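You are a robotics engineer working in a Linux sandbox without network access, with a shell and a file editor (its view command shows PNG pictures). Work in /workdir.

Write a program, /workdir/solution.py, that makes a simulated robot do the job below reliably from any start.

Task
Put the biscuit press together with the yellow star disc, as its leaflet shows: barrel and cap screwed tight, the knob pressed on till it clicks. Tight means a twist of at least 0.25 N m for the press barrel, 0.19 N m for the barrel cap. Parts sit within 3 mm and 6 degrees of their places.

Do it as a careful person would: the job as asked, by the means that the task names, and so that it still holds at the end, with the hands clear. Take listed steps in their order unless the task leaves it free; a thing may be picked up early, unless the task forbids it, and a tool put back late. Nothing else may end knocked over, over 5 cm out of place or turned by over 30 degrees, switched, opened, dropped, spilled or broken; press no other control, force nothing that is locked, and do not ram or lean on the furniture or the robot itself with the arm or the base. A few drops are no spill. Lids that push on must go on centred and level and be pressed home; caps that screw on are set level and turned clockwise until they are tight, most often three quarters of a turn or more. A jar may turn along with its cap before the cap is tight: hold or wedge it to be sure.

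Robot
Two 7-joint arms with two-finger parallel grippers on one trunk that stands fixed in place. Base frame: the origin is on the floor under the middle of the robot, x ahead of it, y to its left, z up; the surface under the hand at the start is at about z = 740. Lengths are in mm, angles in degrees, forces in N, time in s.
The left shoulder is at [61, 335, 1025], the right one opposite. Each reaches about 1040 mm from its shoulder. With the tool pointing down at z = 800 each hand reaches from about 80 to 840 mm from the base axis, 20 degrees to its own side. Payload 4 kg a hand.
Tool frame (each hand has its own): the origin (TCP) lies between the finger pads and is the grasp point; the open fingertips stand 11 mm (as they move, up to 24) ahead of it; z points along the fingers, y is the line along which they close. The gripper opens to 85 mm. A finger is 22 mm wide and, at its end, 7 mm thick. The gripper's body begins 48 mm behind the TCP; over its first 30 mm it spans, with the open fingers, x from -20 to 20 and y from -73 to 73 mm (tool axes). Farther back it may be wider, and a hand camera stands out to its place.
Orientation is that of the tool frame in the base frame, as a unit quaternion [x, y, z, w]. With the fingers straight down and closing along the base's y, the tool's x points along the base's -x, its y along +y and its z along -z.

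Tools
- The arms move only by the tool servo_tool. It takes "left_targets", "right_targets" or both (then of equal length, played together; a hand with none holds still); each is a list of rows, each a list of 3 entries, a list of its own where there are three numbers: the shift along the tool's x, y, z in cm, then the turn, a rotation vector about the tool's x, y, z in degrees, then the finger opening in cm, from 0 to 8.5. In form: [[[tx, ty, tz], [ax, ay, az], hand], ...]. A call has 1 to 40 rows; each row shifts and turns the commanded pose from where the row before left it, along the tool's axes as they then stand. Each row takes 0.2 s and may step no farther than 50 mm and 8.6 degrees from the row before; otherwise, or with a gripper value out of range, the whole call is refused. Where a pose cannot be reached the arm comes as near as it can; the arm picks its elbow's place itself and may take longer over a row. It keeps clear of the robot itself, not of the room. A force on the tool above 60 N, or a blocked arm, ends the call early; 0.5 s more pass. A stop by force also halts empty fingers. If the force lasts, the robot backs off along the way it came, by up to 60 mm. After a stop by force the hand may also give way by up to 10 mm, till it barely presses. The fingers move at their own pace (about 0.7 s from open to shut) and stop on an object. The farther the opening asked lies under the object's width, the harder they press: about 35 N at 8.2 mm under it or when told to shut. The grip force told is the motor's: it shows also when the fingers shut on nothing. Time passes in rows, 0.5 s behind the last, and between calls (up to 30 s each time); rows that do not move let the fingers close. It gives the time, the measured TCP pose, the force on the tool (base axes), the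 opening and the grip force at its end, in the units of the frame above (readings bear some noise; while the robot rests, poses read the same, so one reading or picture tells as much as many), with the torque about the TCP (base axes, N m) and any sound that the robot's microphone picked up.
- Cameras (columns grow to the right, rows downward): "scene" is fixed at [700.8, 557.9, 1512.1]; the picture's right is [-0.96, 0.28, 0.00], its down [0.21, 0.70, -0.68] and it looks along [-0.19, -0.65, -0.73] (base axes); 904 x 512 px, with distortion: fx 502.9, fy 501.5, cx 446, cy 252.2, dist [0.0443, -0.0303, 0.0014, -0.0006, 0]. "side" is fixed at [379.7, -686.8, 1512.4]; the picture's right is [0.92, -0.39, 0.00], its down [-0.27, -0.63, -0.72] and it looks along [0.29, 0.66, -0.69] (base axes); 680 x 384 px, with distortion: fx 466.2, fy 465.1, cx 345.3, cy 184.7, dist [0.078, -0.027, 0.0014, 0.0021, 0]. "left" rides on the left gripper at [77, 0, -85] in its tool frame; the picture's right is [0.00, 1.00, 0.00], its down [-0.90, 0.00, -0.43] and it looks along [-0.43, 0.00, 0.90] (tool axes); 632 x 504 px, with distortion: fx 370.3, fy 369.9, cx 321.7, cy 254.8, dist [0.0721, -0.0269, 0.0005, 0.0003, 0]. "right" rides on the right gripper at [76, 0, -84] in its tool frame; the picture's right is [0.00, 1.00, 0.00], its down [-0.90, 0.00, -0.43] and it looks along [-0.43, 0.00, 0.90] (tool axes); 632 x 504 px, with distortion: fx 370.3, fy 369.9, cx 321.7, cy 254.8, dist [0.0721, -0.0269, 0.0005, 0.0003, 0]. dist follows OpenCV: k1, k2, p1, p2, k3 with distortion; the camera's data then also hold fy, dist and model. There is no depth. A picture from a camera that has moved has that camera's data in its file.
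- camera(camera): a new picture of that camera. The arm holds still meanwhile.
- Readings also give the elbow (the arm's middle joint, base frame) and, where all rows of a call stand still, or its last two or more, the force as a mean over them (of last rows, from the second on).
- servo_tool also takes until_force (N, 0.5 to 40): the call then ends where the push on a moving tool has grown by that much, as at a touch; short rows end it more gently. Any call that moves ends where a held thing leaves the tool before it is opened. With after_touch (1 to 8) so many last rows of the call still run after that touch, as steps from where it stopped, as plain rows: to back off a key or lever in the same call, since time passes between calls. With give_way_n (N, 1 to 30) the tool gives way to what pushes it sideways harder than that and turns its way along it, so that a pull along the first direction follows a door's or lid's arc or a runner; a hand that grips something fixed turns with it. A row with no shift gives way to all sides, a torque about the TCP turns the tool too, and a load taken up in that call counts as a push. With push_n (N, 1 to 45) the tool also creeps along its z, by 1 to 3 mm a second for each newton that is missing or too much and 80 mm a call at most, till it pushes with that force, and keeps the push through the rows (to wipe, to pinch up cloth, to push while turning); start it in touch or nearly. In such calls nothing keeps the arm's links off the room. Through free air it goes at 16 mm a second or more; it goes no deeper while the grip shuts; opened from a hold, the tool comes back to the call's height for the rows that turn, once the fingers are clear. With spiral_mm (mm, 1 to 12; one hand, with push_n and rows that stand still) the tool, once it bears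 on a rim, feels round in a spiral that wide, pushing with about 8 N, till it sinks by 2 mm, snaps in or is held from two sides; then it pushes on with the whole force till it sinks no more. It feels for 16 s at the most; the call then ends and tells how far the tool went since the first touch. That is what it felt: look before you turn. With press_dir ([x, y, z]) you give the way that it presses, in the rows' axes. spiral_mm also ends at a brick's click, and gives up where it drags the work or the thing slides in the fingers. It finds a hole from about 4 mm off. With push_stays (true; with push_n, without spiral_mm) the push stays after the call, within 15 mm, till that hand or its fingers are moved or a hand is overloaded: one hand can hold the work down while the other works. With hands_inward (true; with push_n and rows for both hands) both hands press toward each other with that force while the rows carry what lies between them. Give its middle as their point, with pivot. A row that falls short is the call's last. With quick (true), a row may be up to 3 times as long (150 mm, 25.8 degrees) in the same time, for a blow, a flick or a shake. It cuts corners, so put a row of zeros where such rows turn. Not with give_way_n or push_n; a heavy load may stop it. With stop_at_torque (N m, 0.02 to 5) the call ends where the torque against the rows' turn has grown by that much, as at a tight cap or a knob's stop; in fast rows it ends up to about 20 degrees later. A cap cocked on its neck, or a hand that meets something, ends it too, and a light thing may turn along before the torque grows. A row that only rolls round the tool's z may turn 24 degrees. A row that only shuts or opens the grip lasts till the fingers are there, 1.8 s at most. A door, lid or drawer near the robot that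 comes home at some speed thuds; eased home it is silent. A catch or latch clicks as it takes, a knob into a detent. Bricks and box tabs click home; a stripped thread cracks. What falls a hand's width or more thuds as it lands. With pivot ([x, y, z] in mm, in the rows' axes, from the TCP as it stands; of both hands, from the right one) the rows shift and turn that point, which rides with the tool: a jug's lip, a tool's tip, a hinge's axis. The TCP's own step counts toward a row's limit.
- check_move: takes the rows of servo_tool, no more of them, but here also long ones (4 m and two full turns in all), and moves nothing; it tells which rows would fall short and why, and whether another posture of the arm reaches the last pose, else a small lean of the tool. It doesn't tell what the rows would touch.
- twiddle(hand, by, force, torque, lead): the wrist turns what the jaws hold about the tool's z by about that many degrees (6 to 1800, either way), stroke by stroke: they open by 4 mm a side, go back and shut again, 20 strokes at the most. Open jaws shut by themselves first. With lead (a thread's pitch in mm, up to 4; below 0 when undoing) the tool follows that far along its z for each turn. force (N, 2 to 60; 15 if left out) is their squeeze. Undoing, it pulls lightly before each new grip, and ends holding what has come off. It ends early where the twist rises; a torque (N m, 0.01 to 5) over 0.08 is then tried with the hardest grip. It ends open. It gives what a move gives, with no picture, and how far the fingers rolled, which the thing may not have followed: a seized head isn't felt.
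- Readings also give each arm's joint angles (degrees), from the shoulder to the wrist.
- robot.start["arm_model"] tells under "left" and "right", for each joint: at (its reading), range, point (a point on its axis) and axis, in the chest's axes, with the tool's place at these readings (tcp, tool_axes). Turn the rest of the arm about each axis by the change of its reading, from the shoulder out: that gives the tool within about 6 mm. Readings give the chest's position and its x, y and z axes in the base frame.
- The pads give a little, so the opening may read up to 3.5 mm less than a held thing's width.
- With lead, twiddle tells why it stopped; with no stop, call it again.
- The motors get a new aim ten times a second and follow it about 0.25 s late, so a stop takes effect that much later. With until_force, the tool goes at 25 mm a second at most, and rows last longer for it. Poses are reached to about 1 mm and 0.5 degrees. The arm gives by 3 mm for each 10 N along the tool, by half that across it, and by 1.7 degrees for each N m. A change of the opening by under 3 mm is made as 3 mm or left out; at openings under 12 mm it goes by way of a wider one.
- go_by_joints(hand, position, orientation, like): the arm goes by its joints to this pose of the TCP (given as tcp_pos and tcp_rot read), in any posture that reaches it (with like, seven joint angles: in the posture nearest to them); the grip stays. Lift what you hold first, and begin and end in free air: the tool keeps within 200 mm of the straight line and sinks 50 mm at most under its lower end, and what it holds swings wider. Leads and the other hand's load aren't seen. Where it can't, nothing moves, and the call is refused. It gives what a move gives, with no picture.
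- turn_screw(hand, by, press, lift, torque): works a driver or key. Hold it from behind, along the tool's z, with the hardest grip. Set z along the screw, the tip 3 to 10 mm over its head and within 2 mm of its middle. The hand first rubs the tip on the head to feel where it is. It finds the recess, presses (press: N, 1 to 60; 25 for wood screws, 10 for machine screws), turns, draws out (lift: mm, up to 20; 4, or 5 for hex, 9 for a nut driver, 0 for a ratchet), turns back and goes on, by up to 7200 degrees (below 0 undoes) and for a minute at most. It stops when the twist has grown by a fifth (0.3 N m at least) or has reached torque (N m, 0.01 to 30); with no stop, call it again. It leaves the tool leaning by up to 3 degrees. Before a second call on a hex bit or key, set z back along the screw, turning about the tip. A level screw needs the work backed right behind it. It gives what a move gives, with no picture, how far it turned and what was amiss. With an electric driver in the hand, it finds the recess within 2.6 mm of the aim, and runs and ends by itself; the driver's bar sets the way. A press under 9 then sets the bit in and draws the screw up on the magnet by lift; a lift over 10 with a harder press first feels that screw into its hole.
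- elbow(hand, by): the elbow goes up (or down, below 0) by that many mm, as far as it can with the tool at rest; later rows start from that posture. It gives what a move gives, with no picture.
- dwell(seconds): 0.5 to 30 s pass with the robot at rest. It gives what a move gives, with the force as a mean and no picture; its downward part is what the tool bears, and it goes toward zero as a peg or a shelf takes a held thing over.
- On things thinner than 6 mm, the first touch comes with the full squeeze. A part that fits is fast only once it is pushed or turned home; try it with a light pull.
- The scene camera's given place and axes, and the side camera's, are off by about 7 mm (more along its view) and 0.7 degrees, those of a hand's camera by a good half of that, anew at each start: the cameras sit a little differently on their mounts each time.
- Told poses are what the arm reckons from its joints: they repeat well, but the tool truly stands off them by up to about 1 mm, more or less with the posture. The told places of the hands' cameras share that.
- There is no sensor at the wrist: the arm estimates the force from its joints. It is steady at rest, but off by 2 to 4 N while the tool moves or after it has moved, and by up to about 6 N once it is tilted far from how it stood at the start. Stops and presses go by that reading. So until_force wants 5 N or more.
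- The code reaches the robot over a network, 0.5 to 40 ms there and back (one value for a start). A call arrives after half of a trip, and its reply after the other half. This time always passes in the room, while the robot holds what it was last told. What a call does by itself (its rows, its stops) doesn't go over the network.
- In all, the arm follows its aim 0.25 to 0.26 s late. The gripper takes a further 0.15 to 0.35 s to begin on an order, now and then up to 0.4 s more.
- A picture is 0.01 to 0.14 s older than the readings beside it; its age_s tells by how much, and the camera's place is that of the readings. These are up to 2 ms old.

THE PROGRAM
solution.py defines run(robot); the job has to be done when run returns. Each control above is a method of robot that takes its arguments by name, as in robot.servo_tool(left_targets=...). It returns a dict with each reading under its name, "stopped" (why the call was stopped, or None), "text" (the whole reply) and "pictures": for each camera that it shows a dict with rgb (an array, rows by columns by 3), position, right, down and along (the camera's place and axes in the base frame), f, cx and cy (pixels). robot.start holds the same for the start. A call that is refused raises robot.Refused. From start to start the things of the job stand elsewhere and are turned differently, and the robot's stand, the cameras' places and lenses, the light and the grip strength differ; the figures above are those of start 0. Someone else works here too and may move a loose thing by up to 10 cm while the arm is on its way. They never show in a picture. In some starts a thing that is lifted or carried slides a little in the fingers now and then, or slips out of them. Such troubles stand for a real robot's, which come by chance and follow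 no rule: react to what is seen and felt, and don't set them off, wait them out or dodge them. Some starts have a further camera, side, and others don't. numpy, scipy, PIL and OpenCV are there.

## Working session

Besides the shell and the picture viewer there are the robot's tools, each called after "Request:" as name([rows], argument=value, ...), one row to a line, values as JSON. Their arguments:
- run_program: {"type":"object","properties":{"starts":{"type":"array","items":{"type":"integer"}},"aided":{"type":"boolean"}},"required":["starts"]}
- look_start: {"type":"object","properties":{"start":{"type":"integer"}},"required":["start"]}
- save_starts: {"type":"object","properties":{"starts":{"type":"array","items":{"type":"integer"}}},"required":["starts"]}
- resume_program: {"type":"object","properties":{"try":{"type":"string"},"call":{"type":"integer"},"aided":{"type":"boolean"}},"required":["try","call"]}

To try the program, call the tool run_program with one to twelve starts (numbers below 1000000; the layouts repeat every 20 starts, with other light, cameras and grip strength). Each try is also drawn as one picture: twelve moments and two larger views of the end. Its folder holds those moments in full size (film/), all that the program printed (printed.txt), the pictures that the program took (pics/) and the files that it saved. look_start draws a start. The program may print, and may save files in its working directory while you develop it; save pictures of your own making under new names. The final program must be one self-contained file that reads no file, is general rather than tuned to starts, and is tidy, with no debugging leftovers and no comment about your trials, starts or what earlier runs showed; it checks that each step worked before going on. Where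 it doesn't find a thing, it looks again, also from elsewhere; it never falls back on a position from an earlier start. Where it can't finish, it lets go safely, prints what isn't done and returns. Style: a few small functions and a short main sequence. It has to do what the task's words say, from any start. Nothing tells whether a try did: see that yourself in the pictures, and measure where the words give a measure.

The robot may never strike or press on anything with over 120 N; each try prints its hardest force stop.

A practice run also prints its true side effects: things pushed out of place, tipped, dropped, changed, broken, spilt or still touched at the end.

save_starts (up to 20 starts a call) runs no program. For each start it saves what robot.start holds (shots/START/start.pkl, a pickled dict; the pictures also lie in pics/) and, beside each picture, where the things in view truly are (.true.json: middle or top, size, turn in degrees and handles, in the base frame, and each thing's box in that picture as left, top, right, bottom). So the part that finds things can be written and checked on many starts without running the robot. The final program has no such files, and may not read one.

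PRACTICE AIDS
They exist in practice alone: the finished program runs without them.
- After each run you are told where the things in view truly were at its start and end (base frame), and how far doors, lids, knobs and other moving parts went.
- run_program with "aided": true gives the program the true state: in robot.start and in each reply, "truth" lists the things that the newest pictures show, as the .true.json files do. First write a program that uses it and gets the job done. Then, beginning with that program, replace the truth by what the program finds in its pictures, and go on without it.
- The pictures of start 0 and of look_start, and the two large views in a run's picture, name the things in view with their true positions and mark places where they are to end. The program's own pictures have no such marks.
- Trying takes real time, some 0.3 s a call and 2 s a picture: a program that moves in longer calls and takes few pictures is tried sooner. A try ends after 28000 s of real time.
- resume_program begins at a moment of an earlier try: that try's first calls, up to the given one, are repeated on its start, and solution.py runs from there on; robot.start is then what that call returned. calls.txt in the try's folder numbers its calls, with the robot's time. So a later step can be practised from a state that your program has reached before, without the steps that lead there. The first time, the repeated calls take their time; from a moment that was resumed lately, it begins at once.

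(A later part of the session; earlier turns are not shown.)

```bash
cd /workdir; wc -l src/*; cat dev/build.sh; cat src/10_geometry.py src/20_vision.py
```

```text
  179 src/10_geometry.py
  323 src/20_vision.py
  202 src/30_arm.py
  234 src/40_table.py
  162 src/50_handling.py
  307 src/60_steps.py
 1407 total
#!/bin/bash
# build.sh [final] [extra.py]: concatenates the pieces into solution.py
cd /workdir
cat src/[0-9]*.py > solution.py
if [ "$1" != final ]; then cat dev/footer.py "$@" >> solution.py; fi
python3 -c "import solution" && wc -l solution.py; rm -rf __pycache__
"""Puts the biscuit press together: foot, yellow disc, barrel, plunger, cap, knob.

Lengths are in mm and angles in degrees. Poses are given in the base frame, lowered so
that the table is at z = 0. A part's pose is the middle of its underside, z along its axis.
"""
import contextlib
import copy
import functools
import itertools
import operator
import re
from collections import namedtuple

import cv2
import numpy as np
from scipy.ndimage import maximum_filter1d
from scipy.spatial.transform import Rotation

X, Y, UP = np.eye(3)
DOWN = np.diag([-1.0, 1.0, -1.0])


class Trouble(Exception):
    """A move or a step did not come out as meant."""


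# ---------------------------------------------------------------- geometry

def unit(v):
    return v / (np.linalg.norm(v) + 1e-12)


def flat(v):
    return np.asarray(v) * [1, 1, 0]


def spin(rotvec):
    return cv2.Rodrigues(np.radians(np.asarray(rotvec, float)))[0]


def rotvec_of(R):
    return Rotation.from_matrix(R).as_rotvec(degrees=True)


def angle(a, b):
    return np.degrees(np.arctan2(np.linalg.norm(np.cross(a, b)), a @ b))


def swing(a, b):
    """The rotation vector of the shortest turn from direction a to direction b."""
    return unit(np.cross(a, b)) * angle(a, b)


def bearing(v):
    return np.degrees(np.arctan2(v[1], v[0]))


class Pose:
    def __init__(self, p, R=np.eye(3)):
        self.p, self.R, self.axis = np.array(p, float), R, R[:, 2]

    def __matmul__(self, other):
        if isinstance(other, Pose):
            return Pose(self @ other.p, self.R @ other.R)
        return self.p + np.asarray(other) @ self.R.T

    def inv(self):
        return Pose(-self.R.T @ self.p, self.R.T)

    def shifted(self, v):
        return Pose(self.p + v, self.R)

    def turned(self, rotvec, about):
        turn = spin(rotvec)
        return Pose(about + turn @ (self.p - about), turn @ self.R)


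def apart(a, b):
    """How far two poses lie apart; a degree counts as 1.5 mm."""
    return max(np.linalg.norm(a.p - b.p), 1.5 * np.linalg.norm(rotvec_of(a.R.T @ b.R)))


# ---------------------------------------------------------------- the parts

# hue: None for white or clear; pieces: convex bodies of revolution, as (height, radius) rings;
# grip: height at which it is held; over: how far the fingertips pass that point;
# seat: height of its underside in the finished press; rests: (tilt, height) of the ways it can lie;
# hollow: whether one looks into it, which tells foot from cap; veil: clear pieces that may hide its outline.
TEAL, YELLOW, ORANGE = (160, 200), (47, 66), (12, 26)
Part = namedtuple('Part', 'name hue pieces width grip over seat rests hollow veil', defaults=(None, ()))
FOOT = Part('foot', TEAL, (((0, 28.75), (24.4, 28.75)),), 57.6, 12, 8, 0, ((0, 0), (90, 28.75)), True)
DISC = Part('yellow disc', YELLOW, (((0, 23.55), (4.4, 23.55)),), 46.3, 3.2, 2, 12, ((0, 19), (0, 0)))
BARREL = Part('barrel', None, (((0, 22.4), (1.2, 23.4), (113.8, 23.4), (115, 22.4)),),
              46.5, 102, 10, 17, ((90, 23.4), (0, 0)))
PLUNGER = Part('plunger', None, (((0, 19.7), (9.7, 19.7)), ((10, 5), (136, 5)), ((136, 3.8), (147, 3.8))),
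               10, 131, 8, 17, ((0, 0), (96.5, 20.5)))
CAP = Part('cap', TEAL, (((0, 28.4), (12.6, 28.4), (14, 27)), ((14, 10), (20, 10))),
           56.8, 7, 5, 122, ((0, 0), (180, 20), (90, 28.4)), False)
KNOB = Part('knob', ORANGE, (((0, 12), (14, 12)), ((11, 12), (16, 17.8), (23, 18), (27.2, 14.8), (28.5, 7))),
            35.6, 21, 10, 154, ((0, 0), (180, 28.5), (71, 11.3), (90, 18)))
PARTS = (FOOT, DISC, BARREL, PLUNGER, CAP, KNOB)


def height_of(part):
    return part.pieces[-1][-1][0]


def radius_of(part):
    return max(r for piece in part.pieces for _, r in piece)


def middle_of(part, pose):
    return pose @ (UP * height_of(part) / 2)


def end_for_end(part, pose):
    return pose @ Pose(UP * height_of(part), spin(X * 180))


def rings(piece, count=64):
    a = np.arange(count) * 2 * np.pi / count
    return np.concatenate([np.c_[r * np.cos(a), r * np.sin(a), np.full(count, z)] for z, r in piece])


@functools.cache
def body_of(part):
    """Points all over the part, about a centimetre apart."""
    levels = []
    for heights, radii in (np.transpose(piece) for piece in part.pieces):
        for z in np.linspace(heights[0], heights[-1], int(np.ptp(heights) / 12) + 2):
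            levels.append((z, np.interp(z, heights, radii)))
    return rings(levels + [(height_of(part), radius_of(part) / 8)], 16)


def fingertip(opening):
    """How far the fingertips stand ahead of the TCP."""
    return np.interp(opening, [10, 36, 47, 58, 85], [24.2, 22.9, 21.5, 19.4, 11])


def hand_boxes(opening):
    """The hand as boxes (low corner, high corner) in the tool frame; the four finger boxes come first."""
    y, z = opening / 2, fingertip(opening)
    finger = [((-11, y, z - 14), (11, y + 8, z)), ((-14, y, z - 48), (14, y + 17, z - 14))]
    mirrored = [((a[0], -b[1], a[2]), (b[0], -a[1], b[2])) for a, b in finger]
    knuckle = max(y + 31, 58)
    return np.array(finger + mirrored + [
        ((-20, y, -95), (20, knuckle, z - 42)), ((-20, -knuckle, -95), (20, -y, z - 42)),
        ((-20, -50, -100), (20, 50, -48)), ((-54, -20, -120), (0, 20, -82)),
        ((-44, -44, -350), (44, 44, -100)), ((35, -48, -170), (80, 48, -135)),
        ((70, -15, -115), (102, 15, -83))], float)


def corners(boxes):
    pick = np.array(list(itertools.product((False, True), repeat=3)))
    return np.where(pick, boxes[..., 1:, :], boxes[..., :1, :]).reshape(-1, 3)


def gap(boxes, tool, points):
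    """The least distance between boxes that ride on the tool and points in the room; below 0 if one lies inside."""
    local = (points[np.hypot(*(points - tool.p).T[:2]) < 320] - tool.p) @ tool.R
    out = np.maximum(boxes[:, :1] - local, local - boxes[:, 1:])
    return (np.sqrt((out.clip(0) ** 2).sum(2)) + np.minimum(out.max(2), 0)).min(initial=100)


def lowest(boxes, tool):
    return (tool @ corners(boxes))[:, 2].min()


def overreach(boxes, tool):
    """How far the hand stands into the back of the table, where the leaflets lean."""
    x, _, z = (tool @ corners(boxes)).T
    return np.max((x - 0.3 * z - 745)[z < 290], initial=0)


def hand_turn(yaw, lean=0):
    """The tool's orientation: fingers down, leaned about the closing line, then turned about the vertical."""
    return spin(UP * yaw) @ spin(Y * lean) @ DOWN


# ---------------------------------------------------------------- seeing

def sample(image, uv):
    uv = np.atleast_3d(uv.astype(np.float32).T).T
    if not uv.size:
        return np.zeros(uv.shape[:2] + image.shape[2:], image.dtype)
    return cv2.remap(image, uv[..., 0], uv[..., 1], cv2.INTER_LINEAR, borderMode=cv2.BORDER_REPLICATE)


def camera_pose(picture, table):
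    axes = np.array([picture['right'], picture['down'], picture['along']]).T
    return Pose(np.array(picture['position']) - UP * table, Rotation.from_matrix(axes).as_matrix())


def tint(rgb, glare, hue):
    """How strongly each pixel shows the hue. In bright light strong colours drift, teal pales and yellow washes out."""
    hues, low, high = cv2.cvtColor(rgb, cv2.COLOR_RGB2HSV)[..., 0], rgb.min(2), rgb.max(2)
    strength = (high - low) / (high + 25)
    off = hues - hues.clip(hue[0], hue[1] + 50 * (strength - 0.45).clip(0, 0.15))
    if hue == TEAL:
        strength *= (low / 50 - 1).clip(1, 3)
    level = np.minimum(strength, 0.5) * np.exp(-0.5 * (off / 6) ** 2)
    if hue == ORANGE:  # it bleeds into the dark around it
        level *= (1.5 * (high - low) / (cv2.dilate(high - low, np.ones((7, 7))) + 1)).clip(0, 1)
    return level + 0.25 * cv2.GaussianBlur(glare, (0, 0), 0.7) * (hue == YELLOW)


class View:
    """One picture of a hand camera, with the camera's and the tool's pose."""

    def __init__(self, picture, arm):
        rgb = picture['rgb'].astype(np.float32)
        pixels = rgb[:300:4, ::4].reshape(-1, 3) + 1
        cast = np.median(pixels / pixels.mean(1, keepdims=True), axis=0).astype(np.float32)
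        self.rgb, self.glare = np.minimum(rgb / cast, 255 / cast.max()), (rgb[..., :2].min(2) / 25 - 9).clip(0, 1)
        self.told = camera_pose(picture, arm.table)
        self.camera, self.tool = self.told @ arm.camera_error, self.told @ arm.mount.inv()
        self.K = np.array([[picture['f'], 0, picture['cx']],
                           [0, picture.get('fy', picture['f']), picture['cy']], [0, 0, 1]])
        self.dist = np.array(picture.get('dist', np.zeros(5)), float)
        self.doubt, self.maps = arm.camera_doubt, {}
        self.clear = np.zeros(rgb.shape[:2], np.uint8)
        self.clear[4:-22, 4:-4] = 1
        for box in hand_boxes(arm.opening)[:6]:
            self.hide(self.tool @ corners(np.maximum(box, [-99, -99, -40])))

    def project(self, points):
        q = (points - self.camera.p) @ self.camera.R
        x, y = np.moveaxis(q[..., :2] / np.maximum(q[..., 2:], 1), -1, 0).clip(-1.3, 1.3)
        k1, k2, p1, p2, k3 = self.dist
        r = x * x + y * y
        grow = 1 + r * (k1 + r * (k2 + r * k3))
        xy = np.stack([x * grow + 2 * p1 * x * y + p2 * (r + 2 * x * x),
                       y * grow + 2 * p2 * x * y + p1 * (r + 2 * y * y)], -1)
        return xy * self.K.diagonal()[:2] + self.K[:2, 2]

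    def on_level(self, uv, z):
        """Where the ray through a pixel meets the height z."""
        ray = self.camera.R @ np.append(cv2.undistortPoints(uv.reshape(1, 1, 2), self.K, self.dist), 1)
        return self.camera.p + ray * (z - self.camera.p[2]) / ray[2]

    def hide(self, points):
        """Marks the picture as blocked by the convex body with these corners."""
        hull = cv2.convexHull(self.project(points).round().astype(np.int32))
        cv2.fillConvexPoly(self.clear, hull, 0)

    def behind(self, things):
        """This view, blocked by the given (part, pose) pairs."""
        view = copy.copy(self)
        view.clear = self.clear.copy()
        for part, pose in things:
            for piece in part.pieces:
                view.hide(pose @ rings([(z, r + 1.5) for z, r in piece], 24))
        return view

    def shows(self, uv):
        return sample(self.clear, uv).reshape(uv.shape[:-1]) > 0

    def likeness(self, hue):
        """How much each pixel looks like a part of this hue, or like a pale one."""
        if hue not in self.maps:
            rgb = cv2.GaussianBlur(self.rgb, (0, 0), 0.7)
            self.maps[hue] = np.log(rgb.min(2) + 20) if hue is None else tint(rgb, self.glare, hue)
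        return self.maps[hue]

    def from_above(self, image, z):
        """An image of this view, laid onto the grid of table spots at height z."""
        uv = self.project(SPOTS + UP * z)
        return sample(image, uv), self.shows(uv)


CELL = 4
SPOTS = np.stack(np.meshgrid(np.arange(240, 880, CELL), np.arange(-560, 480, CELL), [0], indexing='ij'), -1)[:, :, 0]
Sight = namedtuple('Sight', 'pose score share')
score_of = operator.attrgetter('score')


def outline(view, part, pose, spacing=2.5):
    """Points of the part's silhouette (part frame) and their outward normals in the picture."""
    hulls = []
    for piece in part.pieces + part.veil:
        points = rings(piece)
        uv = view.project(pose @ points).astype(np.float32)
        order = cv2.convexHull(uv, returnPoints=False)[:, 0]
        step = np.roll(uv[order], -1, 0) - uv[order]
        length = np.linalg.norm(step, axis=1) + 1e-6
        hulls.append((points[order], uv[order], step, length, step[:, ::-1] * [1, -1] / length[:, None]))
    found = []
    for points, uv, step, length, normal in hulls[:len(part.pieces)]:
        ends = np.cumsum(length)
        along = np.arange(0, ends[-1], spacing)
        i = np.searchsorted(ends, along)
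        part_way = (1 - (ends[i] - along) / length[i])[:, None]
        at = uv[i] + step[i] * part_way
        free = np.ones(len(at), bool)
        for k, (_, other, _, _, out) in enumerate(hulls):
            if other is not uv:
                shines_through = (k >= len(part.pieces)) & (np.arange(len(at)) % 4 == 0)
                free &= shines_through | ((at @ out.T - (other * out).sum(1)).max(1) > 2)
        on_part = points[i] + (np.roll(points, -1, 0) - points)[i] * part_way
        found.append(np.c_[on_part, normal[i]][free])
    found = np.concatenate(found)
    return found[:, :3], found[:, 3:]


def edges(view, part, pose, reach):
    """Outline points and normals, the edge found by each, and whether it is seen and whether it is sharp."""
    points, normal = outline(view, part, pose)
    uv = view.project(pose @ points)
    steps = np.arange(-reach - 2.5, reach + 2.6, 0.5)
    lines = uv[:, None] + normal[:, None] * steps[:, None]
    level = sample(view.likeness(part.hue), lines)
    fall = level[:, 2:-8] - level[:, 8:-2]
    crest = (fall >= maximum_filter1d(fall, 5)) & (fall > np.maximum(0.05, 0.25 * fall.max(1, keepdims=True)))
    crest[:, [0, -1]] = False
    best = np.argmax(crest * np.arange(fall.shape[1]), axis=1)
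    each = np.arange(len(best))
    across = sample(view.rgb, lines)[each[:, None], best[:, None] + np.arange(11)]
    across = across - across[:, -2:].mean(1, keepdims=True)
    inner = across[:, :2].mean(1)
    inside = np.einsum('ijk,ik->ij', across, inner) / ((inner ** 2).sum(1, keepdims=True) + 1e-3)
    offset = steps[best + 5] + ((inside.clip(-0.2, 1.2).sum(1) - 5.5) / 2).clip(-1, 1)
    seen = view.shows(uv - normal * 2)
    return points, normal, uv + normal * offset[:, None], seen, seen & crest.any(1)


def misfit(view, pose, points, normal, edge):
    return ((view.project(pose @ points) - edge) * normal).sum(1)


def solve(residuals, x, scale, rounds=3):
    """Robust least squares. x counts in standard deviations and is drawn to zero."""
    for _ in range(rounds):
        r = residuals(x)
        J = np.stack([(residuals(x + step) - r) / 0.01 for step in 0.01 * np.eye(len(x))], 1)
        weighted = J.T / (1 + (r / scale) ** 2)
        x = x - np.linalg.solve(weighted @ J + np.eye(len(x)), weighted @ r + x)
    return x


def fit(view, part, guess, slack, axes=np.eye(3), reach=5):
    """Fits the part's silhouette. slack: how far it may shift and turn along and about the given axes."""
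    slack, x = np.array(slack, float), np.zeros(6)
    pivot = guess @ (UP * part.grip)

    def placed(x):
        return guess.turned(axes @ (x * slack)[3:], pivot).shifted(axes @ (x * slack)[:3])

    for reach in [r for r in (18, 9, 5, 3, 2) if r <= reach]:
        points, normal, edge, seen, sharp = edges(view, part, placed(x), reach)
        if sharp.sum() < 8:
            return Sight(guess, 0, seen.sum() / max(len(seen), 1))
        found = points[sharp], normal[sharp], edge[sharp]
        x = solve(lambda x: misfit(view, placed(x), *found), x, reach / 3)
    good = np.abs(misfit(view, placed(x), *found)) < 1
    plausible = np.exp(-0.3 * max(np.abs(x).max() - 2.5, 0) ** 2)
    return Sight(placed(x), plausible * good.sum() / seen.sum(), seen.mean())


def slide(view, part, guess, radius):
    """Shifts the guess over the table, within radius, to where its outline best meets edges."""
    if ('slope', part.hue) not in view.maps:
        smooth = cv2.GaussianBlur(view.likeness(part.hue), (0, 0), 1.3)
        view.maps['slope', part.hue] = cv2.merge(np.gradient(smooth)[::-1])
    middle = middle_of(part, guess)
    scale = view.K[0, 0] / np.linalg.norm(middle - view.camera.p)
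    points, normal = outline(view, part, guess, 5 * scale)
    steps = np.linspace(-radius * scale, radius * scale, 2 * int(min(radius * scale / 2, 20)) + 3)
    shifts = np.stack(np.meshgrid(steps, steps), -1).reshape(-1, 2)
    uv = view.project(guess @ points) + shifts[:, None]
    slope = sample(view.maps['slope', part.hue], uv) * view.shows(uv)[..., None]
    outward = -np.einsum('ijk,jk->ij', slope, normal)
    along = np.abs(np.einsum('ijk,jk->ij', slope, normal[:, ::-1] * [1, -1]))
    strength = np.tanh((outward - along).clip(0) / 0.03).sum(1) / max(len(points), 1)
    best = np.argmax(strength)
    return strength[best], guess.shifted(view.on_level(view.project(middle) + shifts[best], middle[2]) - middle)


def has_star(view, pose):
    """Whether a circle round the disc's middle crosses six points of a hole."""
    circle = sample(view.rgb, view.project(pose @ rings([(height_of(DISC), 8)], 48)))[0]
    waves = np.linalg.norm(np.fft.rfft(circle, axis=0), axis=1)
    return waves[6] > 0.6 * np.linalg.norm(waves[1:])


def has_colour(view, part, pose):
    """Whether the inside of the outline suits the part: its hue or none, a star in a pale disc, open only in the foot."""
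    points, normal = outline(view, part, pose)
    within = view.project(pose @ points) - 2.5 * normal
    within = within[view.shows(within)]
    if len(within) < 10:
        return False
    rgb, like = sample(view.rgb, within)[0], np.median(sample(view.likeness(part.hue), within))
    strength = np.percentile(np.ptp(rgb, axis=1) / (rgb.max(1) + 25), 60)
    if part.hue is None:
        return strength < 0.2
    if part is DISC:
        return min(like, strength) > 0.3 or like > 0.08 and has_star(view, pose)
    if like < 0.22 or part.hollow is None or part.hollow and pose.axis[2] < 0.7:
        return like > 0.22
    inner, rim = (view.project(pose @ rings([ring])) for ring in ((30 if part.veil else 13, 15), (part.pieces[0][1][0], 26.5)))
    teal = view.likeness(TEAL) * (view.rgb.max(2) + 25)
    inner, rim, wall = (sample(teal, uv)[0][view.shows(uv)] for uv in (inner, rim, within))
    if min(len(inner), len(rim)) <= 20:
        return bool(part.veil)
    full = max(np.percentile(rim, 60), np.median(wall) * bool(part.veil))
    return (np.mean(inner < 0.5 * full) > 0.2) == part.hollow


def shows_underside(view, pose):
    """Whether the standing foot has its broad face up, which is flat where the other end falls away to the thread."""
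    inner, outer = (sample(view.rgb, view.project(pose @ rings([(height_of(FOOT), r)])))[0].sum(1) + 30 for r in (21.5, 26.3))
    return np.median(np.abs(np.log(inner / outer))) < 0.2


def in_view(view, part, pose):
    """The share of the part that the picture would show."""
    return view.shows(view.project(pose @ body_of(part))).mean()


def refit(view, part, guess, radius=12):
    """The part resting as in guess, but up to radius away from it."""
    if in_view(view, part, guess) < 0.3:
        return Sight(guess, 0, 0)
    lying = abs(guess.axis[2]) < 0.7
    slack, near = [10, 10, view.doubt + 0.8, 0, 0, 8 * lying], slide(view, part, guess, radius)[1]
    sight = fit(view, part, near, slack)
    for pose, reach in ((near, 9), (near, 18), (guess, 9)):
        if sight.score < 0.85:
            sight = max(sight, fit(view, part, pose, slack, reach=reach), key=score_of)
    way = middle_of(part, sight.pose) - view.camera.p if view.doubt else UP
    level = sight.pose.shifted(way * (guess.p[2] - sight.pose.p[2]) / way[2])
    return Sight(level, sight.score * has_colour(view, part, sight.pose), sight.share)


def leaning(view, part, guess):
    """The part near the guess, propped up at any slant. Where its distance is in doubt, it is taken to touch the table."""
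    tilts = [0 * X] + [spin(UP * yaw) @ X * 22 for yaw in range(0, 360, 90)]
    sight = max((fit(view, part, guess.turned(tilt, middle_of(part, guess)), [10, 10, 10, 15, 15, 15], reach=9)
                 for tilt in tilts), key=score_of)
    pose = Pose(sight.pose.p, spin(swing(guess.axis, sight.pose.axis)) @ guess.R)
    bottom = (pose @ body_of(part))[:, 2].min()
    score = (sight.score - 0.05) * (-2.5 - view.doubt < bottom < 26 and has_colour(view, part, pose))
    way = middle_of(part, pose) - view.camera.p
    return Sight(pose.shifted(-way * bottom / way[2]) if view.doubt else pose, score, sight.share)


def at_rest(part, pose):
    """Whether the part lies in one of the ways that it can on a flat top."""
    return any(abs(angle(pose.axis, UP) - tilt) + abs(pose.p[2] - z) < 1 for tilt, z in part.rests)


def blobs(view, part, count):
    """Spots on the table that stand out in the part's colour, the strongest first."""
    level, shown = view.from_above(view.likeness(part.hue), 15)
    weight = shown.astype(np.float32)
    near, wide = (cv2.GaussianBlur(level * weight, (0, 0), s / CELL) / (cv2.GaussianBlur(weight, (0, 0), s / CELL) + 1e-3)
                  for s in (13, 34))
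    rise = (near - wide) * weight
    peak = (rise >= cv2.dilate(rise, np.ones((13, 13)))) & (rise > 0.03)
    return SPOTS[peak][np.argsort(-rise[peak])][:count]


def search(view, part, fallen):
    """All places where this picture seems to show the part at rest, the likeliest first."""
    guesses = []
    for spot, (tilt, z) in itertools.product(blobs(view, part, 6 if part.hue else 14), part.rests):
        lying = 45 < tilt < 135
        back = height_of(part) / 2 if part is not PLUNGER else 5
        tries = []
        for yaw in range(0, 180 if part is BARREL else 360, 12) if lying else [0]:
            R = spin(UP * yaw) @ spin(Y * tilt)
            tries.append(slide(view, part, Pose(spot + UP * z - flat(R[:, 2]) * back, R), 15 + 0.4 * back * lying))
        guesses.append(max(tries, key=lambda t: t[0]))
    guesses.sort(key=lambda t: -t[0])
    sights = [refit(view, part, pose, 8) for strength, pose in guesses[:2 + 2 * len(part.rests)] if strength > 0.2]
    sights = sorted((s for s in sights if s.share > 0.6), key=score_of, reverse=True)
    sights += [leaning(view, part, s.pose) for s in sights[:3] if fallen and s.score < 0.9]
    return sorted(sights, key=score_of, reverse=True)


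def camera_error_from(sightings):
    """The offset of a camera from its told place that makes all (view, pose) sightings of the foot agree."""
    found = []
    for view, pose in sightings:
        sight = fit(view, FOOT, Pose(pose.p), [10, 10, 10, 0, 0, 0], reach=9)
        points, normal, edge, _, sharp = edges(view, FOOT, sight.pose, 2)
        found.append((copy.copy(view), points[sharp], normal[sharp], edge[sharp]))
    middle = np.median([flat(pose.p) for _, pose in sightings], axis=0)

    def unpack(x):
        return Pose(x[:3] * [4, 4, 7], spin(x[3:6] * 0.4)), Pose(middle + [10 * x[6], 10 * x[7], 0])

    def residuals(x):
        error, foot = unpack(x)
        for view, *_ in found:
            view.camera = view.told @ error
        return np.concatenate([misfit(view, foot, *rest) / 4 for view, *rest in found])

    x = solve(residuals, solve(residuals, np.zeros(8), 10), 0.2)
    return *unpack(x), 4 * np.percentile(np.abs(residuals(x)), 85)
```

```bash
cd /workdir; cat src/30_arm.py src/40_table.py
```

```text
# ---------------------------------------------------------------- one arm

class Arm:
    UPPER, FORE, WRIST, NEAREST, FARTHEST = 420, 314, 309.5, 335, 724
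    AT_EASE = [-23, 17, 0, 97, 0, 66, 84]

    def __init__(self, robot, side):
        self.robot, self.side, self.reply = robot, side, robot.start
        self.sign = 1 if side == 'left' else -1
        self.table, self.asked = 740.0, 85.0
        self.shoulder = np.array([61, 335 * self.sign, 1025 - self.table])
        self.mount = self.pose.inv() @ camera_pose(robot.start['pictures'][side], self.table)
        self.camera_error, self.camera_doubt = Pose([0, 0, 0]), 7
        self.part = self.hold = None
        self.hold_unsure = self.clicked = False
        self.parking = Pose([440, 500 * self.sign, 275], hand_turn(120 * self.sign))

    def read(self, name):
        return np.array(self.reply[f'{self.side}_{name}'], float)

    @property
    def pose(self):
        return Pose(self.read('tcp_pos') - UP * self.table, Rotation.from_quat(self.read('tcp_rot')).as_matrix())

    @property
    def opening(self):
        return float(self.read('gripper_width'))

    @property
    def joints(self):
        return self.read('joint angles')

    @property
    def tangled(self):
        """Whether shoulder or wrist has flipped over, or a joint is at its end."""
        return min(self.joints[1], self.joints[5]) < 0 or np.abs(self.joints).max() > 173

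    @property
    def pinch(self):
        """The point of the held part's axis that lies between the pads, in the tool frame."""
        return self.hold.p + self.hold.axis * ((UP * (fingertip(self.part.width) - 10) - self.hold.p) @ self.hold.axis)

    def grips(self, width):
        return width - 4 < self.opening < width + 3

    def boxes(self, opening=None):
        """The hand, with what it holds."""
        boxes = hand_boxes(self.asked if opening is None else opening)
        if not self.part:
            return boxes
        held = (self.hold @ body_of(self.part)).reshape(-1, 16, 3)
        return np.concatenate([hand_boxes(self.part.width), np.stack([held.min(1), held.max(1)], 1)])

    def look(self):
        return View(self.robot.camera(camera=self.side)['pictures'][self.side], self)

    def stretch(self, tool):
        return tool.p - self.WRIST * tool.axis - self.shoulder

    def elbow_for(self, tool):
        """The elbow at its highest, from the shoulder."""
        out = self.stretch(tool)
        length = np.linalg.norm(out)
        lift = np.arccos(np.clip((self.UPPER ** 2 + length ** 2 - self.FORE ** 2) / (2 * self.UPPER * length), -1, 1))
        return spin(unit(np.cross(out, UP)) * np.degrees(lift)) @ out * self.UPPER / length

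    def wrist(self, tool):
        """Twist, bend and roll of the wrist with the elbow at its highest. The last joint reads 180 less the roll."""
        out, across = self.stretch(tool), tool.R[:, 1]
        forearm = out - self.elbow_for(tool)
        hinge = np.cross(forearm, tool.axis)
        roll = self.sign * bearing([across @ hinge, np.cross(across, hinge) @ tool.axis])
        return angle(np.cross(UP, out), hinge), angle(forearm, tool.axis), (roll + 20) % 360 - 20

    def reaches(self, tool):
        out = self.stretch(tool)
        if not self.NEAREST < np.linalg.norm(out) < self.FARTHEST or self.elbow_for(tool) @ unit(flat(out)) < 50:
            return False
        twist, bend, roll = self.wrist(tool)
        return twist < 110 and 25 < bend < 112 and 0 < roll < 320

    def effort(self, tool):
        """A rough price for taking this pose: travel, lean and joints near their ends count."""
        stretch, (twist, bend, roll) = np.linalg.norm(self.stretch(tool)), self.wrist(tool)
        return (np.linalg.norm(tool.p - self.pose.p) / 100 + abs(roll + self.joints[6] - 180) / 80 + abs(roll - 150) / 40
                + angle(tool.axis, -UP) / 3 + max(stretch - 670, 400 - stretch, 0) / 10 + max(twist - 45, 0) / 4
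                + max(55 - bend, bend - 95, 0) / 2 + max(30 - roll, roll - 295, 0) / 2)

    def drawn_in(self, tool):
        """The pose, pulled level toward the shoulder as far as the arm's length demands."""
        out = self.stretch(tool)
        over = np.linalg.norm(flat(out)) - np.sqrt((self.FARTHEST + 3) ** 2 - out[2] ** 2)
        return tool.shifted(-unit(flat(out)) * max(over, 0))

    def between(self, start, goal, step, turn):
        """Poses from after start up to goal, turning the way round that the wrist can follow."""
        ends = []
        for tool in (start, goal):
            lean = swing(-UP, tool.axis)
            yaw = bearing(spin(-lean) @ -tool.R[:, 0])
            wound = bearing(tool.p - self.shoulder) + self.sign * self.wrist(tool)[2]
            ends.append(np.r_[tool.p, yaw + 360 * round((wound - yaw) / 360), lean])
        change = ends[1] - ends[0]
        count = int(max(np.linalg.norm(change[:3]) / step, np.linalg.norm(change[3:]) / turn)) + 1
        way = [ends[0] + change * i / count for i in range(1, count)]
        return [self.drawn_in(Pose(x[:3], spin(x[4:]) @ hand_turn(x[3]))) for x in way] + [goal]

    def rows(self, goals, step=38, turn=7.5, longest=(48, 8.4)):
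        rows, last = [], self.pose
        for goal in goals:
            for pose in self.between(last, goal, step, turn):
                change, last = last.inv() @ pose, pose
                shift, rotvec = change.p, rotvec_of(change.R)
                count = int(max(np.linalg.norm(shift) / longest[0], np.linalg.norm(rotvec) / longest[1])) + 1
                for i in range(count):
                    rows.append([list(spin(rotvec * i / count).T @ shift / count / 10), list(rotvec / count), self.asked / 10])
            rows.append([[0, 0, 0], [0, 0, 0], self.asked / 10])
        return rows

    def can(self, goals):
        rows = self.rows(goals, 140, 28, (999, 99))[:40]
        return 'every row is in reach' in self.robot.check_move(**{self.side + '_targets': rows})['text']

    def send(self, rows, **stops):
        """Plays the rows; tells whether they were stopped."""
        for i in range(0, len(rows), 40):
            self.reply = self.robot.servo_tool(**{self.side + '_targets': rows[i:i + 40]}, **stops)
            self.clicked |= bool(re.search('heard.*(snap|click)', self.reply['text']))
            if self.part and not self.grips(self.part.width):
                raise Trouble(f'the {self.part.name} slipped out of the fingers')
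            if self.reply['stopped']:
                return True
        return False

    def move(self, *goals, within=3, step=38, **stops):
        """Goes through the goals, and for the last one again if it is missed by that many mm."""
        for _ in range(2):
            if self.send(self.rows(goals, step), **stops):
                raise Trouble(f'the {self.side} arm was stopped: {self.reply["stopped"]}')
            goals = goals[-1:]
            if not within < apart(self.pose, goals[0]) < 25:
                break
        if apart(self.pose, goals[0]) > 8:
            raise Trouble(f'the {self.side} arm fell short')

    def trim(self, goal, within=0.55):
        """The joints move in small jerks: inches on till the tool, or the underside of what it holds, is in place."""
        point = self.hold.p if self.part else np.zeros(3)
        for _ in range(8):
            off = goal @ point - self.pose @ point
            if np.linalg.norm(off * [1, 1, 0.6]) < within:
                break
            self.send(self.rows([self.pose.shifted(off / 2)]))

    def unwind(self, joint):
        """Rolls the wrist to this reading of its last joint."""
        by = self.sign * (joint - self.joints[6])
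        count = int(abs(by) / 20) + 1
        self.send([[[0, 0, 0], [0, 0, by / count], self.asked / 10]] * count)

    def rise(self, by):
        self.send(self.rows([self.drawn_in(self.pose.shifted(UP * by))], step=20))

    def touch(self, depth, force=6):
        """Lowers the tool till it meets something; tells whether it did."""
        return self.send(self.rows([self.pose.shifted(-UP * depth)], step=max(1.5, depth / 38)), until_force=force)

    def lower(self, expected, depth):
        """Lowers the tool till it bears, twice if it stops over the expected height; tells whether it got there."""
        end = self.pose.p[2] - depth
        self.touch(depth)
        if self.pose.p[2] > expected:
            self.touch(self.pose.p[2] - end)
        return self.pose.p[2] <= expected

    def torque(self):
        """The twist about the vertical that the tool bears at rest."""
        self.reply = self.robot.dwell(seconds=0.5)
        return self.read('ft_torque')[2]

    def fingers(self, opening):
        self.asked = float(np.clip(opening, 0, 85))
        self.send([[[0, 0, 0], [0, 0, 0], self.asked / 10]])
        self.send([[[0, 0, 0], [0, 0, 0], self.asked / 10]])

    def let_go(self, opening):
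        self.part = self.hold = None
        self.fingers(opening)

    def raise_elbow(self):
        """The elbow drifts down as the arm moves about; this brings it back up."""
        if abs(self.joints[2]) > 25:
            self.reply = self.robot.elbow(hand=self.side, by=300)

    def untangle(self):
        """Goes high and then to the parking place, in the posture that leaves the joints most room."""
        self.rise(max(290 - self.pose.p[2], 0))
        place, turn = self.parking.p + UP * self.table, Rotation.from_matrix(self.parking.R).as_quat()
        with contextlib.suppress(self.robot.Refused):
            self.reply = self.robot.go_by_joints(hand=self.side, position=list(place), orientation=list(turn), like=self.AT_EASE)


# ---------------------------------------------------------------- the table: what is where, and the ways over it

LOOKOUTS = ((630, -240), (630, 130), (480, -60), (740, -60), (540, -400), (480, 240), (740, -330), (740, 260), (340, 0))
SURE = 0.68


def price(arm, tool, boxes, points):
    """The arm's effort for this pose, and more for coming near the points or the leaflets."""
    if not arm.reaches(tool) or lowest(boxes[:11], tool) < 0.5:
        return np.inf
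    room = gap(boxes, tool, points)
    nearness = 200 / (room + 1) if room > 0 else 200 - 20 * room if room > -9 else np.inf
    return arm.effort(tool) + nearness + overreach(boxes, tool) / 3


class Table:
    def __init__(self, robot):
        self.arms = [Arm(robot, 'left'), Arm(robot, 'right')]
        self.troubles = Trouble, robot.Refused
        self.first_views = [View(robot.start['pictures'][arm.side], arm) for arm in self.arms]
        self.places, self.clutter = {}, np.zeros((0, 3))
        self.hints, self.doubted = [], set()       # where lost parts were last; parts that a glance has missed
        self.fallen = set()                        # parts that have been dropped and may lean on something
        self.needed = PARTS                        # the parts whose places must be known to go on
        self.chosen, self.unlucky = [], []         # the tool pose last chosen; those after which trouble came
        self.site, self.fitted = None, []          # where the press is built; the parts on the foot
        self.together = False                      # both hands are at the press
        self.ends_known = self.threaded = False    # it is known which end of the barrel goes down; it has taken the thread

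    def other(self, arm):
        return self.arms[arm is self.arms[0]]

    def missing(self, among=PARTS):
        elsewhere = [*self.places, *self.fitted, *(arm.part for arm in self.arms)]
        return [part for part in among if part not in elsewhere]

    def lose(self, part, near):
        self.places.pop(part, None)
        self.hints.append(flat(near))
        self.ends_known &= part is not BARREL

    def seat(self, part):
        return self.places[FOOT].shifted(UP * part.seat)

    def things(self, but=()):
        """(part, pose) of all parts on the table, the fitted ones included."""
        things = list(self.places.items()) + [(part, self.seat(part)) for part in self.fitted if FOOT in self.places]
        return [thing for thing in things if thing[0] not in but]

    def model(self, part, anywhere=False):
        """What to look for. The barrel veils the foot that it stands in; a wide search takes a fitted cap along."""
        changes = {} if anywhere or part.hollow is None else {'hollow': None}
        if part is FOOT and (BARREL in self.fitted or BARREL in self.places and self.places[BARREL].p[2] > 100):
            changes['veil'] = (((27, 22), (132, 23.4)),)
        if part is FOOT and (self.fitted or part not in self.fallen):
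            changes['rests'] = FOOT.rests[:1]
        if part is FOOT and CAP in self.fitted and anywhere:
            changes.update(hollow=None, pieces=FOOT.pieces + (tuple((z + CAP.seat + 2.5, r) for z, r in CAP.pieces[0]),))
        return part._replace(**changes) if changes else part

    def search(self, view, part):
        return search(view, self.model(part, anywhere=True), part in self.fallen)

    def obstacles(self, but=()):
        return np.concatenate([self.clutter] + [pose @ body_of(part) for part, pose in self.things(but)])

    def unblocked(self, view, arm, part, pose):
        """The view without what stands between the camera and this part."""
        def distance(thing):
            return np.linalg.norm(middle_of(*thing) - view.camera.p)

        others = self.things([part] + [inner for inner in self.fitted[:3] if part is FOOT])
        held = [(arm.part, view.tool @ arm.hold)] if arm.part else []
        return view.behind(held + [thing for thing in others if distance(thing) < distance((part, pose))])

    def look(self, arm):
        """Takes a picture, brings the places of the parts in it up to date and drops those that are gone."""
        view = arm.look()
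        for part, pose in list(self.places.items()):
            model, part_view = self.model(part), self.unblocked(view, arm, part, pose)
            if in_view(part_view, model, pose) < 0.7 or np.linalg.norm(pose.p - view.camera.p) > 450:
                continue
            sight = refit(part_view, model, pose, 15 + view.doubt)
            if sight.score < (0.85 if part in self.fallen else SURE):
                sights = [s for s in self.search(view, part) if np.linalg.norm(s.pose.p - pose.p) < 190]
                sight = sights[0] if sights and sights[0].score > 0.82 else sight
            if sight.score > 0.6:
                self.places[part] = sight.pose
            elif sight.score < 0.3 and part not in self.doubted:
                self.doubted.add(part)
                self.lose(part, pose.p)
        return view

    def see(self, arm, view, part, least=0.6):
        """The exact pose of a part that should be in this view."""
        for lost in self.missing(self.needed):
            raise Trouble(f'the {lost.name} is no longer where it was')
        pose = self.places[part]
        sight = refit(self.unblocked(view, arm, part, pose), self.model(part), pose, 8 + 2 * view.doubt)
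        if sight.score < least or sight.share < 0.3:
            self.lose(part, pose.p)
            raise Trouble(f'the {part.name} is not seen where it was')
        self.places[part] = sight.pose
        return sight.pose

    def find(self, arm, part, least=0.6):
        return self.see(arm, self.look(arm), part, least)

    def route(self, arm, goal, opening=None):
        """Up, over and down to the goal, no higher than the things on the way demand or the other hand allows."""
        other, boxes = self.other(arm), arm.boxes(opening)
        hand = other.pose @ np.concatenate([np.linspace(*corners(box).reshape(2, 4, 3), 6) for box in other.boxes()]).reshape(-1, 3)
        points = np.concatenate([self.obstacles(), hand])
        floor = max([190 if part in (FOOT, PLUNGER, BARREL) else 60 for part in self.missing()], default=0)
        ends = raised = [arm.pose, goal]
        allowed = max(overreach(boxes, end) for end in ends) + 5
        for z in range(50, 400, 25):
            higher = [arm.drawn_in(end.shifted(UP * max(z - end.p[2], 0))) for end in ends]
            if any(gap(boxes, tool, hand) < min(gap(boxes, end, hand), 20) for tool, end in zip(higher, ends)):
                break
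            raised = higher
            if all(gap(boxes, tool, points) > 22 and lowest(boxes, tool) > floor + 25
                   and overreach(boxes, tool) < allowed for tool in raised[:1] + arm.between(*raised, 25, 12)):
                break
        return [tool for tool, end in zip(raised, ends) if tool.p[2] > end.p[2] + 1] + [goal]

    def park(self, arm):
        if apart(arm.pose, arm.parking) > 30:
            arm.move(*self.route(arm, arm.parking), within=8)
            arm.raise_elbow()

    def make_way(self, arm):
        if not self.together:
            self.park(self.other(arm))

    def untangle(self, arm):
        for each in (self.other(arm), arm):
            with contextlib.suppress(*self.troubles):
                self.park(each)
        arm.untangle()

    def go(self, arm, goal, opening=None):
        self.make_way(arm)
        way = self.route(arm, goal, max(arm.asked, opening or 0))
        if opening is not None:
            arm.asked = opening
        arm.move(*way, within=6)
        arm.raise_elbow()

    def choose(self, options, what):
        """The cheapest of the (price, arm, poses, ...) options whose poses the arm can really go through."""
        def total(option):
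            return option[0] + sum(max(25 - apart(option[2][-1], tool) / 3, 0) for tool in self.unlucky)

        for arm in self.arms:
            if arm.tangled and not arm.part:
                self.untangle(arm)
        for _, arm, poses, *rest in sorted((option for option in options if option[0] < np.inf), key=total)[:16]:
            self.make_way(arm)
            if arm.can(self.route(arm, poses[0]) + list(poses[1:])):
                self.chosen = poses[-1:]
                return arm, poses, *rest
        raise Trouble(f'there is no way to {what}')

    def look_over(self, spot, earlier):
        """Looks at a spot from high up, from another side than the earlier views."""
        options = []
        for arm, yaw, lean in itertools.product(self.arms, range(0, 360, 20), (0, 15, -15, 30, -30)):
            R = hand_turn(yaw, lean)
            camera = np.r_[spot[:2], 0] - R @ unit(np.array([-0.28, 0, 1])) * 400
            tool = Pose(camera - R @ arm.mount.p, R)
            if arm.reaches(tool) and tool.p[2] > 240 and not overreach(arm.boxes(), tool):
                same = sum(max(150 - np.linalg.norm(camera - view.camera.p), 0) for view in earlier)
                options.append((arm.effort(tool) + same / 5 + 40 * bool(arm.part), arm, [tool]))
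        arm, (tool,) = self.choose(options, 'look over the table')
        self.go(arm, tool, None if arm.part else 85)
        view = self.look(arm)
        return view.behind([(arm.part, view.tool @ arm.hold)] if arm.part else [])

    def survey(self, urgent):
        """Looks for the missing parts till each shows at the same place in two pictures. Only the urgent ones must."""
        views, self.first_views, guesses = self.first_views, [], {part: [] for part in PARTS}
        spots = itertools.cycle(LOOKOUTS)
        for turn in range(12):
            unsure = [self.weigh(part, guesses[part], views) for part in self.missing()]
            if not self.missing():
                self.hints.clear()
                return self.note_clutter(views)
            unsure = [spot for spot in unsure if spot is not None and turn >= 2 and turn % 3]
            spot = self.hints.pop() if self.hints else unsure[0] if unsure else next(spots)
            views.append(self.look_over(np.clip(spot[:2], (330, -450), (760, 350)), views))
        self.fallen.update(self.missing())
        self.needed = [part for part in PARTS if part in urgent or part not in self.missing()]
        self.note_clutter(views)
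        for lost in self.missing(urgent):
            raise Trouble(f'the {lost.name} is nowhere to be seen')

    def weigh(self, part, guesses, views):
        """Tests all guesses for a part in all views. Places the part, or gives the spot worth another look."""
        model = self.model(part, anywhere=True)
        for view in views:
            if ('searched', part) not in view.maps:
                view.maps['searched', part] = True
                guesses += [(s.pose, {}) for s in self.search(view, part) if s.score > 0.55 and not any(
                    np.linalg.norm(flat(middle_of(part, s.pose) - middle_of(*thing))) < 25 for thing in self.things())]
        for (pose, sights), view in itertools.product(guesses, views):
            if view not in sights:
                sights[view] = refit(view, model, pose, 12 + 2 * view.doubt)
        support = [sum(s.share * (s.score - 0.45 - np.linalg.norm(s.pose.p - pose.p) / 120 - 0.1 * (pose.axis[2] < -0.7))
                       for s in sights.values() if s.share > 0.6) for pose, sights in guesses]
        if max(support, default=0) <= 0:
            return None
        pose, sights = guesses[np.argmax(support)]
        good = [s for s in sights.values() if s.share > 0.6 and s.score > SURE]
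        if len(good) > 1:
            self.places[part] = max(good, key=lambda s: s.score * s.share).pose
            return None
        return middle_of(part, pose)

    def note_clutter(self, views):
        """Keeps the spots where something coloured lies that is no part of the press."""
        if len(self.clutter) or not views:
            return
        votes = np.zeros(SPOTS.shape[:2])
        for view in views:
            chroma, shown = view.from_above(np.ptp(view.rgb, axis=2) / (view.rgb.max(2) + 25), 15)
            votes += np.where(chroma > 0.17, 1, -0.9) * shown
        spots = SPOTS[::2, ::2][cv2.morphologyEx(np.uint8(votes > 0), cv2.MORPH_OPEN, np.ones((3, 3)))[::2, ::2] > 0]
        for part, pose in self.things():
            body = pose @ body_of(part)
            spots = spots[np.linalg.norm(spots[:, None] - flat(body), axis=2).min(1) > (4 if part is DISC else 22)]
        self.clutter = spots + UP * 22 * (spots[:, :1] < 760)
```

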